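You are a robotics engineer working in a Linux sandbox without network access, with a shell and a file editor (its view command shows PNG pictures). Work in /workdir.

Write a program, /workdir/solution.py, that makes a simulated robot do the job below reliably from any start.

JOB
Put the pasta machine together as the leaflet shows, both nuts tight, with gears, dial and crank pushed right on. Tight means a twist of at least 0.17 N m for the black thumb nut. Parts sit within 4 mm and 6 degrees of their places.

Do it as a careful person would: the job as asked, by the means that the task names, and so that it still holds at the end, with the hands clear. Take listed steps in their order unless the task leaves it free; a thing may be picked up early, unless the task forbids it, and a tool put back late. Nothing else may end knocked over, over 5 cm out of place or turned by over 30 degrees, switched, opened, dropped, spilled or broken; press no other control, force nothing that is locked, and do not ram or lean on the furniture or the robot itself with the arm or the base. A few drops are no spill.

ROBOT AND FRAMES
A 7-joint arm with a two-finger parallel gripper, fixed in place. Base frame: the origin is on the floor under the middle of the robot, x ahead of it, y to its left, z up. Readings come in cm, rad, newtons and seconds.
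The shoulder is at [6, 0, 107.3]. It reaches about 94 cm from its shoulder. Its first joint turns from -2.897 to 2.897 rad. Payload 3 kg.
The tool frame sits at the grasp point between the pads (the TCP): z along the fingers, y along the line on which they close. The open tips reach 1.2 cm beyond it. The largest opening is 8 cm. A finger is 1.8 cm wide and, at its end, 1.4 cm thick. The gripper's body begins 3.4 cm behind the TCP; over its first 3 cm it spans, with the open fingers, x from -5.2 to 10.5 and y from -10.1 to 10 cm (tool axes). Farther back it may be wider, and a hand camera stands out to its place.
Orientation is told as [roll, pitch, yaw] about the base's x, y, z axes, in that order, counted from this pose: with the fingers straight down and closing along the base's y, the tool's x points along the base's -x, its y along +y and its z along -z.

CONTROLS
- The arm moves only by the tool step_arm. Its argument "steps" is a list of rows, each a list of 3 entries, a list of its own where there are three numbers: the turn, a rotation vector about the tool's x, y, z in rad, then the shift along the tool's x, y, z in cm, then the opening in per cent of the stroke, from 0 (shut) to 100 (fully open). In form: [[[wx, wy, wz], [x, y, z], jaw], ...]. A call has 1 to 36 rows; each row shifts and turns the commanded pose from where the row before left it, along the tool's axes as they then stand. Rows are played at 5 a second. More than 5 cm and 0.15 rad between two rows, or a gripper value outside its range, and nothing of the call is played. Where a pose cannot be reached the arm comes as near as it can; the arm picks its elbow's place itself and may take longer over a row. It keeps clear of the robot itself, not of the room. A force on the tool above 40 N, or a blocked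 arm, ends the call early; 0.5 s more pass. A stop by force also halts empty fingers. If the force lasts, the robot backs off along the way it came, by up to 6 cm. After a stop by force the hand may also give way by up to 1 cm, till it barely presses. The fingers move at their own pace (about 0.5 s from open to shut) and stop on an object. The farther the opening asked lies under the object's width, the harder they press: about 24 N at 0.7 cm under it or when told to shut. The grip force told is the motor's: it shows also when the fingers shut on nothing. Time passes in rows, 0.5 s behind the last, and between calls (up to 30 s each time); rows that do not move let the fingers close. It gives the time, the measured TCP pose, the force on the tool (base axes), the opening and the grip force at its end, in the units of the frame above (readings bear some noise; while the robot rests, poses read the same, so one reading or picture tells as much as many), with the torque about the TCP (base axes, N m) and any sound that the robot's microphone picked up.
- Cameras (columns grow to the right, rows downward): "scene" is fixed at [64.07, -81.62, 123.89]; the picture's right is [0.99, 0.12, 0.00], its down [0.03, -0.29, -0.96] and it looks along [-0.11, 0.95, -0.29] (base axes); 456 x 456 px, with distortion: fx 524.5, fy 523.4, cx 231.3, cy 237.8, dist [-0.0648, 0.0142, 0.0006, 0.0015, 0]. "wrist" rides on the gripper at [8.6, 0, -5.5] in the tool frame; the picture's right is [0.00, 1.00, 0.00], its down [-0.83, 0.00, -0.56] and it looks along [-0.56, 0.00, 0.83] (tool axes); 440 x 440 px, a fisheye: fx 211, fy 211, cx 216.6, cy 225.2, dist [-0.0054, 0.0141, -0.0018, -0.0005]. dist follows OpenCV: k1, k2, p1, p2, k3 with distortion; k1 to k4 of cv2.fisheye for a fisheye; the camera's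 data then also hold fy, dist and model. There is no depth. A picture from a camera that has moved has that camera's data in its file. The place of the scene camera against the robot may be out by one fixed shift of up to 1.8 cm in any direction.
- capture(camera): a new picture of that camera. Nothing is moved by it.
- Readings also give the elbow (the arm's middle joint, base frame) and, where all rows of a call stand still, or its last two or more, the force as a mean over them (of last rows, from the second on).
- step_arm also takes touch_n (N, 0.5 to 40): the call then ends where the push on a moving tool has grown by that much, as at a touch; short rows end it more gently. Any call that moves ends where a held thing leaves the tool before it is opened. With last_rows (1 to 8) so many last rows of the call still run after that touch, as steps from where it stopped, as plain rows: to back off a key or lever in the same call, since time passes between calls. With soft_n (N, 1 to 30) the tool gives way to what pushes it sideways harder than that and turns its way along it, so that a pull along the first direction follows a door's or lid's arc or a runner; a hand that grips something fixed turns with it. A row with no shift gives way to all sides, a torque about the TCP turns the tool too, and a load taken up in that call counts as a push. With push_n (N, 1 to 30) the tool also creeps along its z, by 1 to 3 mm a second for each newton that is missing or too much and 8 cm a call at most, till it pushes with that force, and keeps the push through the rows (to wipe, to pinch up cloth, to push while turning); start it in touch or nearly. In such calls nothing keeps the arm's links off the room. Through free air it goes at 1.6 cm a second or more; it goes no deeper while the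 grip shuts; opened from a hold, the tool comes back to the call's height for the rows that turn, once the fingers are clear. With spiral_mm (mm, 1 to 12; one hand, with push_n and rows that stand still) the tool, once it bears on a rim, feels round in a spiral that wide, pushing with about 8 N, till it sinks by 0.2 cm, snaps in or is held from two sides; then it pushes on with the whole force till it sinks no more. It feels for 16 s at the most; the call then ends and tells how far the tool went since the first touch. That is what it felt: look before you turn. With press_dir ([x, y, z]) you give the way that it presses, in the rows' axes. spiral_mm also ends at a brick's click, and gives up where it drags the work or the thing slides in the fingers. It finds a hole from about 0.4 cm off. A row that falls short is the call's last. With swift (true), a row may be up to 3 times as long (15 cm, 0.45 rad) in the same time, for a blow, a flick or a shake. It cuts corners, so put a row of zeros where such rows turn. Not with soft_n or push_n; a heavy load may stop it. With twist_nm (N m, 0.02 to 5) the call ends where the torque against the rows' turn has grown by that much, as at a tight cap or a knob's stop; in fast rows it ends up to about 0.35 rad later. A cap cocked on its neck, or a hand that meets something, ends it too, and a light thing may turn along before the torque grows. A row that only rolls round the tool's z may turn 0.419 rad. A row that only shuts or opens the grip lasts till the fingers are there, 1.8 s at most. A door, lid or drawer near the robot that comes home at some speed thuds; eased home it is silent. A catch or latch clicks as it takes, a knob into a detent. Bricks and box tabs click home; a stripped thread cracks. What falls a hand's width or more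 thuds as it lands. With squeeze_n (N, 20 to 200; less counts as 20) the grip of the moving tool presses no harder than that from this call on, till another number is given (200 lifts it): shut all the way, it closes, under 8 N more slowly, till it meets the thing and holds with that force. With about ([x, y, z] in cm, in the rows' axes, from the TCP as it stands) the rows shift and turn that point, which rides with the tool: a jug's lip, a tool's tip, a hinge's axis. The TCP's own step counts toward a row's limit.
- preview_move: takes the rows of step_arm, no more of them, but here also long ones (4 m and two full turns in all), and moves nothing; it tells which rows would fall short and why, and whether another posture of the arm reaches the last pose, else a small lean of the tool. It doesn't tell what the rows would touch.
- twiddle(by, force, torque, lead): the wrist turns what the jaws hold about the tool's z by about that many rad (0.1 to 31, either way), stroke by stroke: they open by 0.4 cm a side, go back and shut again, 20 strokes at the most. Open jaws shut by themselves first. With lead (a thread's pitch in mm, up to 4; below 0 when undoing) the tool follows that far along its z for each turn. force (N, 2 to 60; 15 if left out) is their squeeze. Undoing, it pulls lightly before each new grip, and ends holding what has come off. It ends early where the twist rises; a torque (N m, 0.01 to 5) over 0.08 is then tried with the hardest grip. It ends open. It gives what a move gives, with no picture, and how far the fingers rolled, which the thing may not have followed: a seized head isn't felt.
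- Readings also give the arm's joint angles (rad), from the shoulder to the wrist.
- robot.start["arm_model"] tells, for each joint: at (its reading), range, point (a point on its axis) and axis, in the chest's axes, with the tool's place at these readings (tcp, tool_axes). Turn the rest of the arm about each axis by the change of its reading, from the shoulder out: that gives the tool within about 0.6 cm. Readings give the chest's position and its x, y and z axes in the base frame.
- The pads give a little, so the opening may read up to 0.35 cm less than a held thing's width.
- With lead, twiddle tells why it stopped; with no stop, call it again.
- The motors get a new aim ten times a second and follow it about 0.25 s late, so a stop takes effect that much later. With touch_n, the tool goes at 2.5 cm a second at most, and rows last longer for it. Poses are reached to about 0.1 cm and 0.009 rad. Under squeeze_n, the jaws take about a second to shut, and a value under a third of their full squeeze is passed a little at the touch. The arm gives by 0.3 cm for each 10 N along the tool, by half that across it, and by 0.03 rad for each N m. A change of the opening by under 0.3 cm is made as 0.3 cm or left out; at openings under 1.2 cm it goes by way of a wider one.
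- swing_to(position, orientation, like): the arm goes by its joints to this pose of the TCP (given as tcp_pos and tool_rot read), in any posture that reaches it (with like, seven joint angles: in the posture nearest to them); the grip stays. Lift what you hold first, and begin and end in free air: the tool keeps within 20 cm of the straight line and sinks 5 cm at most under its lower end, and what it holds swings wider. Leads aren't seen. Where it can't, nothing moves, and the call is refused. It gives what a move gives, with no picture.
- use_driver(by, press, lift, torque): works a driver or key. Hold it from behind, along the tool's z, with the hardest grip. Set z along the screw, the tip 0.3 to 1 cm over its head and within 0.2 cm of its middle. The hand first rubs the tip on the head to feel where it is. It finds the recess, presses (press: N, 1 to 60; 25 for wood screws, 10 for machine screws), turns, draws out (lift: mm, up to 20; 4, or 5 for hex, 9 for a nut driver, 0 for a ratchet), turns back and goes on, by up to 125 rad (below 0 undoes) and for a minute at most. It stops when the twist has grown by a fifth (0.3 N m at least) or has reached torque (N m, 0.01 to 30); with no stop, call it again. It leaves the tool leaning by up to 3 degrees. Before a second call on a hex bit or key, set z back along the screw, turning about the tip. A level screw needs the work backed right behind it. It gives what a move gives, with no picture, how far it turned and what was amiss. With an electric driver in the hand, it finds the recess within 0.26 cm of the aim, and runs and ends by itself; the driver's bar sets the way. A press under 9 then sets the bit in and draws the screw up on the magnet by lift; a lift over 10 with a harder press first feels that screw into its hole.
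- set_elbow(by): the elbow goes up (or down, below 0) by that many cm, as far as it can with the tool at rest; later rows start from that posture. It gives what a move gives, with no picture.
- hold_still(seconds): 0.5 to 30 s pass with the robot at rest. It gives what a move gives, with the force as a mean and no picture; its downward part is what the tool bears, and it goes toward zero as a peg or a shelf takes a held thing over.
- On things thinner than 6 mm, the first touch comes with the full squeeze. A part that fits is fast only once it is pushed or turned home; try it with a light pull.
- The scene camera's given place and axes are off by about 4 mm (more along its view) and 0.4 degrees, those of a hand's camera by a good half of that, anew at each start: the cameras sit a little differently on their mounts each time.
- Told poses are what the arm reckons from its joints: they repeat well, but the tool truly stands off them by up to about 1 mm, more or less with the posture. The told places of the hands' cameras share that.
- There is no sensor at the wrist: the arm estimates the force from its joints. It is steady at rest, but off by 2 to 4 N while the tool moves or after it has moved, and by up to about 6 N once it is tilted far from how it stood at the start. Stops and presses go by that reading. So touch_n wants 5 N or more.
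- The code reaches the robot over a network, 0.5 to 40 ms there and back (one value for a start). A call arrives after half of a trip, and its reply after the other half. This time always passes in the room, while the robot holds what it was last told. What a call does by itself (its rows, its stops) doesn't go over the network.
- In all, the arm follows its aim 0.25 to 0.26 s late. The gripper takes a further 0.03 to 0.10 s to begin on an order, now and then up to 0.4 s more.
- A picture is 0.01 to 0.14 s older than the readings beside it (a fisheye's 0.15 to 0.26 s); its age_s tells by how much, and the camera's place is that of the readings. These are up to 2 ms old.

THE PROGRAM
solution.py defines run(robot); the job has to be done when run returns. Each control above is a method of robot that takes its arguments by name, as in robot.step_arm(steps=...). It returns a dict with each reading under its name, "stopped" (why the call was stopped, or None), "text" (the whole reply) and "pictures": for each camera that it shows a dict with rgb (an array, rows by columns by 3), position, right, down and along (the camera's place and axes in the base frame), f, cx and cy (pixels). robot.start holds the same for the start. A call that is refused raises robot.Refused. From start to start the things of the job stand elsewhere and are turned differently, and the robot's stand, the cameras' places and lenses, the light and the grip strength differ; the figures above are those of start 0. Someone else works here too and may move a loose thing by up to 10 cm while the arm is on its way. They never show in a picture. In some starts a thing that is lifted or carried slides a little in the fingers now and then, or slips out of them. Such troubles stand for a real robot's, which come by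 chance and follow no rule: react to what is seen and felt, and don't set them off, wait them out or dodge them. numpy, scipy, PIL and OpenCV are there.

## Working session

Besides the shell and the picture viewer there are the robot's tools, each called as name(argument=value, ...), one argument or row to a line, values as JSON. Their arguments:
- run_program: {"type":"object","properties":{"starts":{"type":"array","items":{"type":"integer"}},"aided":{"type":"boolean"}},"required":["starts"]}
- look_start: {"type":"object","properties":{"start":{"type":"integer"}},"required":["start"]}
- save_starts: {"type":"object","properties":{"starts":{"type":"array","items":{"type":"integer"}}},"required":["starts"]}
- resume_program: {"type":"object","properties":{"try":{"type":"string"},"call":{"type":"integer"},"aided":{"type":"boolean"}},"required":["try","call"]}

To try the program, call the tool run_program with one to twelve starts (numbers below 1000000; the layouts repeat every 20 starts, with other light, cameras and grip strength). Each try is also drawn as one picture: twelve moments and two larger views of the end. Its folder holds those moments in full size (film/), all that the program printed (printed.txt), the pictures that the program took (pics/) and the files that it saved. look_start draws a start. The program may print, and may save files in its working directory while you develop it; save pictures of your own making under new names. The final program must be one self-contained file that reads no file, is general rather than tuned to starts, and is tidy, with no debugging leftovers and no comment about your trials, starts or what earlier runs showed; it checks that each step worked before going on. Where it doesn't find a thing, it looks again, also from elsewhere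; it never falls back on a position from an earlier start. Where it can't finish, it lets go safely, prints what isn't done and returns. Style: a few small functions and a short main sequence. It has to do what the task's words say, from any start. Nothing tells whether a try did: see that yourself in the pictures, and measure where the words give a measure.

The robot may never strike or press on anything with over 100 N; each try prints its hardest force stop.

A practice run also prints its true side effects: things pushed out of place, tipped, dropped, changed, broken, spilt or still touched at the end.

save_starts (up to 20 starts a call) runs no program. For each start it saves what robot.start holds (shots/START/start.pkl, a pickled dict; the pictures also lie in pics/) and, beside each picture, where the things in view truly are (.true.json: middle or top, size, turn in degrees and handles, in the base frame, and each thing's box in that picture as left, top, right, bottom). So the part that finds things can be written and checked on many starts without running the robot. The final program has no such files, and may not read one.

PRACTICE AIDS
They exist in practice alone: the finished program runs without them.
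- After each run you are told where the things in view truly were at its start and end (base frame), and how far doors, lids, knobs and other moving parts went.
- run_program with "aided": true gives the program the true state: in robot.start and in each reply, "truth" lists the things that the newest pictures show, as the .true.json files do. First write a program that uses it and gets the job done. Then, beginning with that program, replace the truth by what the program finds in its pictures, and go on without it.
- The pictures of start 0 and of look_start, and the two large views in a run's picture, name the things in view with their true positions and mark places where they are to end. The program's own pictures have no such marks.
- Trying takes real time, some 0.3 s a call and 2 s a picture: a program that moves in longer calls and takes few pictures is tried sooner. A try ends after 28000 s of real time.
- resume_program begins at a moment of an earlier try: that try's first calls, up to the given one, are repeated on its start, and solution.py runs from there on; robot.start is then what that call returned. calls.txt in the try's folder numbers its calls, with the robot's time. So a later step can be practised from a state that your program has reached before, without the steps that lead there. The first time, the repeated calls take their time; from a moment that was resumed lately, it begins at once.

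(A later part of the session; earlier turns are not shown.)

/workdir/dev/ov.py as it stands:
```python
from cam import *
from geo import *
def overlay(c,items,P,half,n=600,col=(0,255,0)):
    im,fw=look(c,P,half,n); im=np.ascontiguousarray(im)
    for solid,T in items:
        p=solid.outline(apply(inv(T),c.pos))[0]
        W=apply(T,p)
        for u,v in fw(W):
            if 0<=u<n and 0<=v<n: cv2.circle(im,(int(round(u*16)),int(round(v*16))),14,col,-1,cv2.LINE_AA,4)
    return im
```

View /workdir/v/a.png

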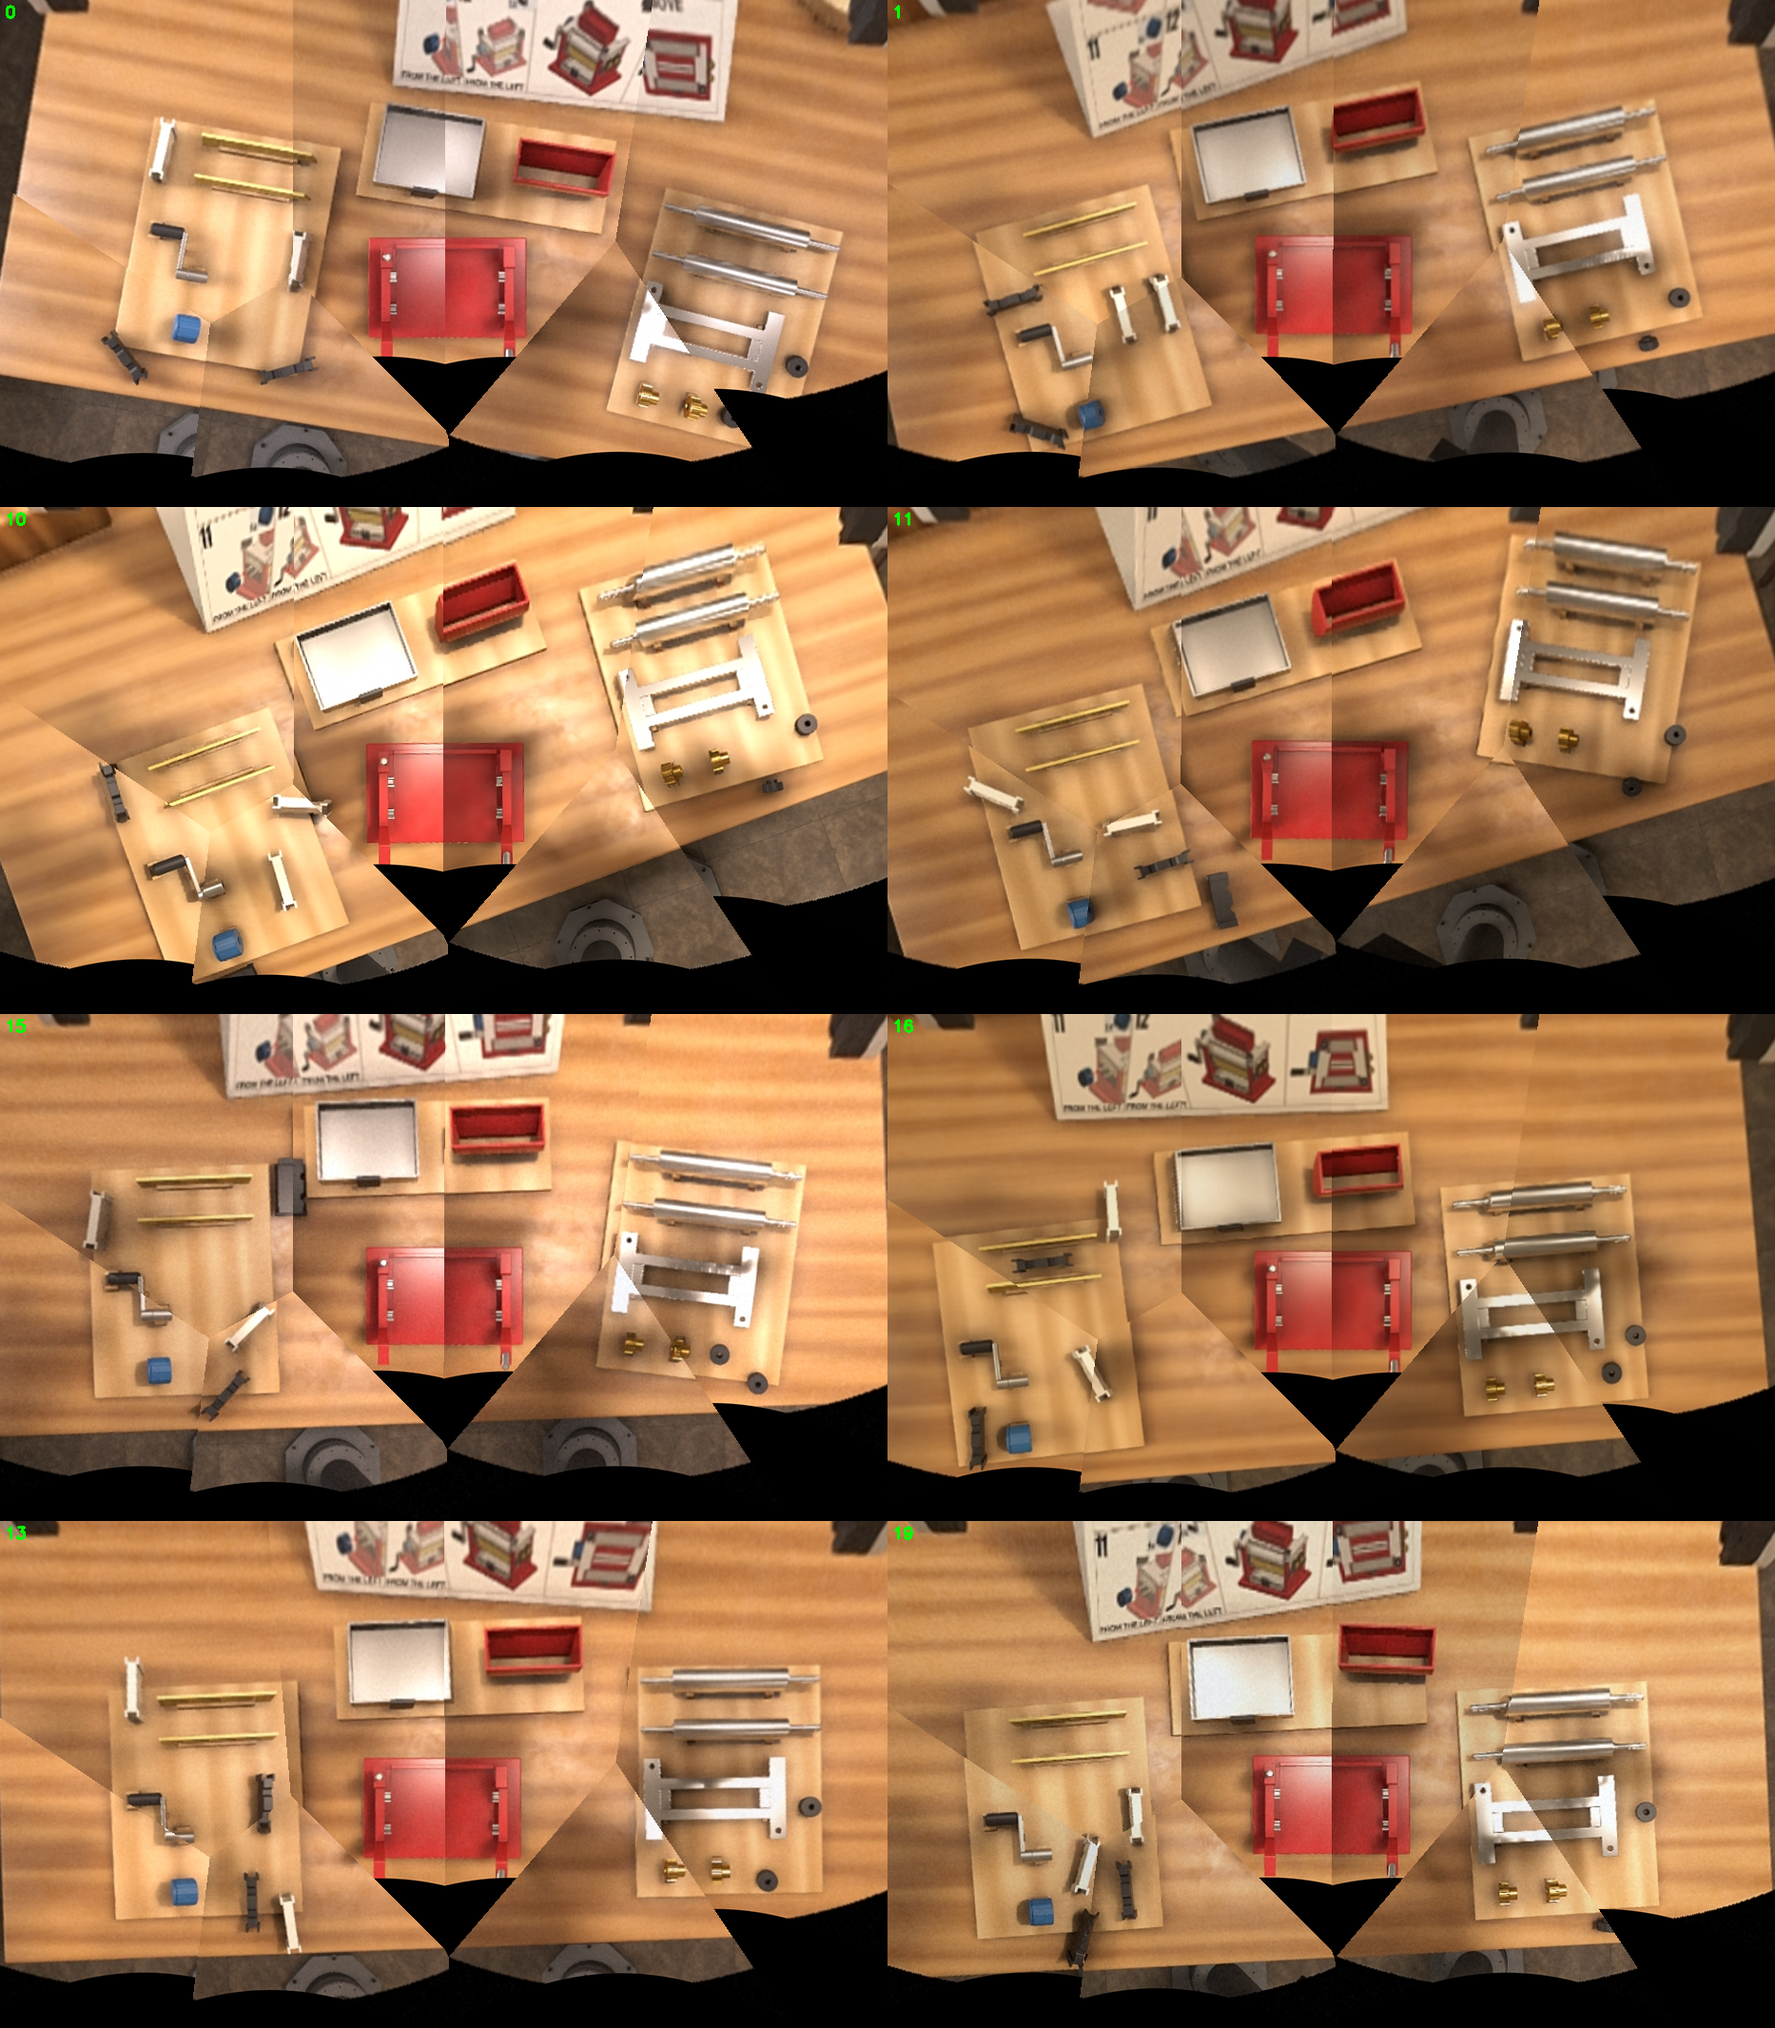

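```bash
cd /workdir; ls; ls dev
```

```text
dev
pics
runs
shots
solution.py
start0
v
D14.pkl
arm1.py
base0.py
cam.py
f1.pkl
f1.py
f2.pkl
f2.py
f3.py
fit0.py
geo.py
mont.py
ov.py
s1.py
```

```bash
cd /workdir/dev; cat cam.py geo.py fit0.py arm1.py
```

```text
import numpy as np, cv2, pickle
class Cam:
    def __init__(s,p):
        s.rgb=p['rgb']; s.pos=np.array(p['position'],float); s.A=np.array([p['right'],p['down'],p['along']],float)
        s.f=np.array([p['f'],p.get('fy',p['f'])]); s.c=np.array([p['cx'],p['cy']]); s.k=np.array(p['dist']); s.fish=p['model']=='fisheye'
    def proj(s,P):
        q=(np.asarray(P,float)-s.pos)@s.A.T
        r=np.hypot(q[...,0],q[...,1])+1e-12
        if s.fish:
            t=np.arctan2(r,q[...,2]); t2=t*t; k=s.k
            td=t*(1+t2*(k[0]+t2*(k[1]+t2*(k[2]+t2*k[3]))))
            return q[...,:2]*(td/r)[...,None]*s.f+s.c
        x=q[...,0]/q[...,2]; y=q[...,1]/q[...,2]; r2=x*x+y*y; k1,k2,p1,p2,k3=s.k
        g=1+r2*(k1+r2*(k2+r2*k3))
        return np.stack([x*g+2*p1*x*y+p2*(r2+2*x*x),y*g+p1*(r2+2*y*y)+2*p2*x*y],-1)*s.f+s.c
    def ray(s,uv):
        m=(np.asarray(uv,float)-s.c)/s.f
        if s.fish:
            td=np.linalg.norm(m,axis=-1)+1e-12; t=td.copy(); k=s.k
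            for _ in range(8):
                t2=t*t; t=td/(1+t2*(k[0]+t2*(k[1]+t2*(k[2]+t2*k[3]))))
            q=np.concatenate([m*(np.sin(t)/td)[...,None],np.cos(t)[...,None]],-1)
        else:
            K=np.eye(3); u=cv2.undistortPoints(m.reshape(-1,1,2),K,s.k).reshape(m.shape)
            q=np.concatenate([u,np.ones(u.shape[:-1]+(1,))],-1); q/=np.linalg.norm(q,axis=-1,keepdims=True)
        return q@s.A
    def onz(s,uv,z):
        r=s.ray(uv); return s.pos+r*((z-s.pos[2])/r[...,2])[...,None]
    def ortho(s,o,u,v,w,h,res):
        a=np.arange(int(w/res))*res; b=np.arange(int(h/res))*res
        P=np.asarray(o)+a[None,:,None]*np.asarray(u)+b[:,None,None]*np.asarray(v)
        m=s.proj(P).astype(np.float32)
        return cv2.remap(s.rgb,m[...,0],m[...,1],cv2.INTER_CUBIC)
def tri(cams,uvs):
    A=np.zeros((3,3));b=np.zeros(3)
    for c,uv in zip(cams,uvs):
        r=c.ray(np.array(uv,float)); M=np.eye(3)-np.outer(r,r); A+=M; b+=M@c.pos
    return np.linalg.solve(A,b)
def load(f):
    S=pickle.load(open(f,'rb'))
    return [Cam(s[1]['pictures']['wrist']) for s in S],S
def look(c,P,half,n=440,up=(0,0,1)):
    "virtual upright pinhole view at P covering +-half cm; returns image and its pixel->ray function"
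    d=np.asarray(P,float)-c.pos; L=np.linalg.norm(d); d/=L
    r=-c.A[0]-d*(-c.A[0]@d); r/=np.linalg.norm(r); dn=np.cross(d,r)
    a=(np.arange(n)-(n-1)/2)*2*half/n
    Q=np.asarray(P)+a[None,:,None]*r+a[:,None,None]*dn
    m=c.proj(Q).astype(np.float32)
    im=cv2.remap(c.rgb,m[...,0],m[...,1],cv2.INTER_CUBIC)
    def fw(X):
        q=np.asarray(X)-c.pos; z=q@d
        return np.stack([q@r,q@dn],-1)*(L/z)[...,None]*n/(2*half)+(n-1)/2
    return im,fw
def sheet(ims,cols,out):
    ims=list(ims)
    while len(ims)%cols: ims.append(ims[0]*0)
    cv2.imwrite(out,np.vstack([np.hstack(ims[j:j+cols]) for j in range(0,len(ims),cols)])[...,::-1])
def label(im,t):
    im=np.ascontiguousarray(im); cv2.putText(im,t,(5,18),0,.55,(0,255,0),2); return im
import numpy as np, cv2
from scipy.spatial import ConvexHull
from scipy.spatial.transform import Rotation

X, Y, Z = np.eye(3)


def turn(vector):
    return Rotation.from_rotvec(vector).as_matrix()


def pose(place=(0, 0, 0), rotation=np.eye(3)):
    matrix = np.eye(4)
    matrix[:3, :3], matrix[:3, 3] = rotation, place
    return matrix


def apply(matrix, points):
    return np.asarray(points) @ matrix[:3, :3].T + matrix[:3, 3]


def unit(vectors):
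    return vectors / (np.linalg.norm(vectors, axis=-1, keepdims=True) + 1e-12)

inv = np.linalg.inv

def box(x, y, z):
    """Corners of a box; each span is a pair, or a half width about zero."""
    spans = [s if np.ndim(s) else (-s, s) for s in (x, y, z)]
    return np.stack(np.meshgrid(*spans), -1).reshape(-1, 3).astype(float)


def rod(axis, span, radius, at=(0, 0, 0), sides=28):
    """Corners of a cylinder along a coordinate axis."""
    angle = np.arange(sides) * 2 * np.pi / sides
    ring = radius * (np.outer(np.cos(angle), np.roll(axis, 1)) + np.outer(np.sin(angle), np.roll(axis, 2)))
    return np.vstack([ring + axis * end + at for end in span])


def mirrored(corners, *axes):
    pieces = [corners]
    for axis in axes:
        pieces += [piece * (1 - 2 * axis) for piece in pieces]
    return pieces


class Solid:
    """A union of convex pieces, with points sampled along its edges."""

    def __init__(self, pieces, spacing=0.25, counts=None):
        self.pieces = pieces
        hulls = [ConvexHull(piece) for piece in pieces]
        planes = [np.unique(hull.equations.round(6) + 0.0, axis=0) for hull in hulls]
        self.planes = np.vstack(planes)
        self.first = np.cumsum([0] + [len(p) for p in planes[:-1]])
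        rows = []
        for hull in hulls:
            for i, others in enumerate(hull.neighbors):
                for k, j in enumerate(others):
                    one, two = hull.equations[[i, j], :3]
                    if i < j and one @ two < 0.9999:
                        a, b = hull.points[np.delete(hull.simplices[i], k)]
                        count = max(1, round(np.linalg.norm(b - a) / spacing))
                        rows += [[a + (b - a) * (n + 0.5) / count, unit(b - a), one, two] for n in range(count)]
        point, _, one, two = np.array(rows).transpose(1, 0, 2)
        buried = (self.depth(point + 0.02 * one - 0.01 * two) > 0) | (self.depth(point + 0.02 * two - 0.01 * one) > 0)
        self.edges = np.array(rows)[~buried].transpose(1, 0, 2)

    def depth(self, points):
        """How deep points lie inside (negative: outside)."""
        height = points @ self.planes[:, :3].T + self.planes[:, 3]
        return -np.maximum.reduceat(height, self.first, axis=1).min(1)

    def hides(self, eye, points):
        """Which points are hidden from the eye."""
        start = self.planes[:, :3] @ eye + self.planes[:, 3] + 0.01
        slope = (points - eye) @ self.planes[:, :3].T + 1e-12
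        cross = -start / slope
        enter = np.maximum.reduceat(np.where(slope < 0, cross, 0), self.first, axis=1)
        leave = np.minimum.reduceat(np.where(slope > 0, cross, 1), self.first, axis=1)
        return (enter < leave).any(1)

    def outline(self, eye):
        """Visible edge points, their directions, and which of them bound a face that turns away."""
        point, tangent, one, two = self.edges
        front_one, front_two = (((eye - point) * normal).sum(1) > 0 for normal in (one, two))
        keep = np.where((one * two).sum(1) > 0.9, front_one ^ front_two, front_one | front_two)
        keep[keep] = ~self.hides(eye, point[keep])
        return point[keep], tangent[keep], unit(one + two)[keep], (front_one ^ front_two)[keep]
from ov import *
import copy
def nudge(T,d): return T@pose(d[:3],turn(d[3:]))
def told(c): 
    U,_,V=np.linalg.svd(c.A.T); return pose(c.pos,U@V)
def withD(c,D):
    e=copy.copy(c); M=told(c)@D; e.pos=M[:3,3]; e.A=M[:3,:3].T; return e
HAND=Solid([box(1.9,10.2,(-10,-3.3))]+mirrored(box(1.05,(3.85,5.6),(-.8,1.35)),Y)+mirrored(box(1.2,(4.3,6.8),(-3.4,-.8)),Y),spacing=5)
def edges(c,W,Wt,reach,sig):
    uv=c.proj(W); t=unit(c.proj(W+.05*Wt)-uv); n=t[:,::-1]*[1,-1]
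    s=np.arange(-reach-1,reach+1.01,.5)
    img=c.rgb.astype(np.float32); prof=0
    for k in (-1,0,1):
        m=(uv[:,None]+s[None,:,None]*n[:,None]+k*t[:,None]).astype(np.float32)
        prof=prof+cv2.remap(img,m[...,0],m[...,1],cv2.INTER_CUBIC)/3
    g=np.linalg.norm(prof[:,2:]-prof[:,:-2],axis=2); s=s[1:-1]
    a,b,d=g[:,:-2],g[:,1:-1],g[:,2:]; s=s[1:-1]
    sc=np.where((b>=a)&(b>d),np.sqrt(b),0)*np.exp(-.5*(s/sig)**2)
    i=sc.argmax(1); r=np.arange(len(i)); a,b,d=a[r,i],b[r,i],d[r,i]
    off=s[i]+.25*(a-d)/np.minimum(a-2*b+d,-1e-6)
    w=np.where(sc.max(1)>0,b*b/(b*b+12**2),0)
    w*=np.linalg.norm(uv-c.c,axis=1)<222
    w*=(uv.min(1)>4)&(uv.max(1)<435)
    return uv+np.clip(off,-reach,reach)[:,None]*n,n,w
def dimfit(cams,tools,build,dims,T,D,freeD=True,freedims=(),sched=(10,8,6,4,3,2,2,1.5,1.5),spacing=.25,pervw=0,freeT=range(6),occl=()):
    dims=dict(dims); E=[np.eye(4) for _ in cams]
    for reach in sched:
        sol=Solid(build(dims),spacing)
        # derivative of edge points with dims: via barycentric weights on piece vertices
        V=np.vstack(sol.pieces); dV=[(np.vstack(build({**dims,k:dims[k]+1e-3}))-V)/1e-3 for k in freedims]
        J=[];R=[];Wt=[];st=[]
        for vi,(c0,tool) in enumerate(zip(cams,tools)):
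            c=withD(c0,D@E[vi]); p,t,nn,sil=sol.outline(apply(inv(T),c.pos))
            W=apply(T,p); k=~HAND.hides(apply(inv(tool),c.pos),apply(inv(tool),W))
            for so,To in occl: k&=~so.hides(apply(inv(To),c.pos),apply(inv(To),W))
            p,t,W=p[k],t[k],W[k]
            tg,n,w=edges(c,W,t@T[:3,:3].T,int(np.ceil(reach*1.5)),reach*.7)
            uv=c.proj(W); r=((tg-uv)*n).sum(1); w=w/(1+(r/(.4*reach))**2)**2
            cols=[]
            for j in range(6): cols.append(((c.proj(apply(nudge(T,np.eye(6)[j]*1e-4),p))-uv)*n).sum(1)/1e-4*(j in freeT))
            dc=[((withD(c0,nudge(D@E[vi],np.eye(6)[j]*1e-4)).proj(W)-uv)*n).sum(1)/1e-4 for j in range(6)]
            cols+=[x*freeD for x in dc]
            if freedims:
                dd=V[None]-p[:,None]; al=(dd*t[:,None]).sum(2); on=np.linalg.norm(dd-al[...,None]*t[:,None],axis=2)<1e-4
                ia=np.where(on&(al>0),al,1e9).argmin(1); ib=np.where(on&(al<0),-al,1e9).argmin(1)
                for x in dV: cols.append(((c.proj(apply(T,p+1e-3*(x[ia]+x[ib])/2))-uv)*n).sum(1)/1e-3)
            if pervw:
                for vj in range(len(cams)): cols+=[x*(vi==vj) for x in dc[:3]]
            J.append(np.array(cols).T);R.append(r);Wt.append(w); st.append(np.sqrt((w*r*r).sum()/w.sum()).round(2))
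        J=np.vstack(J);R=np.concatenate(R);Wt=np.concatenate(Wt)
        H=J.T@(J*Wt[:,None]); g=J.T@(Wt*R); lam=np.ones(len(g))*1.; nd=12+len(freedims); lam[12:nd]=300 if reach>2 else 50
        if pervw:
            lam[nd:]=pervw; g[nd:]-=pervw*np.concatenate([e[:3,3] for e in E])
        d=np.linalg.solve(H+np.diag(lam),g)
        T=nudge(T,d[:6]); D=nudge(D,d[6:12])
        for k,x in zip(freedims,d[12:]): dims[k]+=x
        if pervw: E=[e@pose(x) for e,x in zip(E,d[nd:].reshape(-1,3))]
    print('rms',np.array(st),'meanw',Wt.mean().round(2))
    if pervw: print('per view',np.array([e[:3,3] for e in E]).round(2).tolist())
    print({k:round(float(v),2) for k,v in dims.items()})
    print('T',T[:3,3].round(2),Rotation.from_matrix(T[:3,:3]).as_euler('xyz',degrees=True).round(2),'D',D[:3,3].round(3),Rotation.from_matrix(D[:3,:3]).as_rotvec().round(4))
    return dims,T,D
import numpy as np, cv2, pickle
from scipy.spatial.transform import Rotation
X, Y, Z = np.eye(3)
inv=np.linalg.inv
def turn(vector): return Rotation.from_rotvec(vector).as_matrix()
def rotvec(R): return Rotation.from_matrix(R).as_rotvec()
def pose(place=(0, 0, 0), rotation=np.eye(3)):
    matrix = np.eye(4); matrix[:3, :3], matrix[:3, 3] = rotation, place
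    return matrix
def apply(matrix, points): return np.asarray(points) @ matrix[:3, :3].T + matrix[:3, 3]
def unit(v): return v / (np.linalg.norm(v, axis=-1, keepdims=True) + 1e-12)
DOWN=np.diag([-1.,1,-1]); SHOULDER=np.array([6,0,107.3])
def split(T):
    x,y,z=T[:3,3]-SHOULDER; az=np.arctan2(y,x)
    ax=np.cross(-Z,T[:3,2]); lean=unit(ax)*np.arccos(np.clip(-T[2,2],-1,1))
    F=turn(-lean)@T[:3,:3]@DOWN; yaw=np.arctan2(F[1,0],F[0,0])
    return np.r_[np.hypot(x,y),az,z,(yaw-az+2.356)%(2*np.pi)-2.356,turn(-az*Z)@lean]
def join(s):
    r,az,z,yaw=s[:4]; A=turn(az*Z)
    return pose(SHOULDER+A@[r,0,z],A@turn(s[4:])@turn(yaw*Z)@DOWN)
LOG=open('log.txt','w')
def log(*a): print(*a,file=LOG,flush=True)
class Arm:
    def __init__(s,robot):
        s.r=robot; s.read(robot.start); s.aim=s.tool.copy(); s.jaw=s.width; s.shots=[]
    def read(s,d):
        s.d=d; s.tool=pose(d['tcp_pos'],Rotation.from_euler('xyz',d['tool_rot']).as_matrix()@DOWN); s.width=d['width']; s.force=np.array(d['contact_force']); return d
    def play(s,path,**k):
        for i in range(0,len(path),36):
            rows=[]
            for T in path[i:i+36]:
                e=inv(s.aim)@T; rows.append([rotvec(e[:3,:3]).tolist(),e[:3,3].tolist(),float(np.clip(s.jaw/.08,0,100))]); s.aim=T
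            d=s.read(s.r.step_arm(steps=rows,**k))
            err=s.tool[:3,3]-s.aim[:3,3]
            log('mv',s.tool[:3,3],'err',err.round(2),rotvec(s.tool[:3,:3]@s.aim[:3,:3].T).round(3),'F',s.force,'w',s.width,d['grasp_force'],d['stopped'] or '')
            if d['stopped'] or np.linalg.norm(err)>.6: s.aim=s.tool.copy(); return False
        return True
    def line(s,T,step=3,rest=0,**k):
        A=s.aim; w=rotvec(A[:3,:3].T@T[:3,:3]); dp=T[:3,3]-A[:3,3]
        n=int(max(1,np.ceil(np.linalg.norm(dp)/step),np.ceil(np.linalg.norm(w)/.14)))
        return s.play([pose(A[:3,3]+dp*i/n,A[:3,:3]@turn(w*i/n)) for i in range(1,n+1)]+[T]*rest,**k)
    def arc(s,T,rest=0):
        a,b=split(s.aim),split(T); d=b-a
        n=int(1+max(np.linalg.norm([d[0],d[1]*max(a[0],b[0]),d[2]])/4.5,(abs(d[1]+d[3])+np.linalg.norm(d[4:])+abs(d[1])*max(np.linalg.norm(a[4:]),np.linalg.norm(b[4:])))/.14))
        return s.play([join(a+d*i/n) for i in range(1,n+1)]+[T]*rest)
    def travel(s,T,h=97):
        if s.aim[2,3]<h: s.line(pose(Z*(h-s.aim[2,3]))@s.aim)
        s.arc(pose(Z*max(0,h-T[2,3]))@T); s.line(T,rest=2)
    def snap(s,name,camera='wrist'):
        d=s.r.capture(camera=camera); s.shots.append((name,d,s.tool[:3,3].copy(),s.tool[:3,:3].copy(),s.d)); return d
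    def save(s): pickle.dump(s.shots,open('shots.pkl','wb'))
def truth(d,n,k=0): return [t for t in d['truth'] if t['name']==n][k]
```

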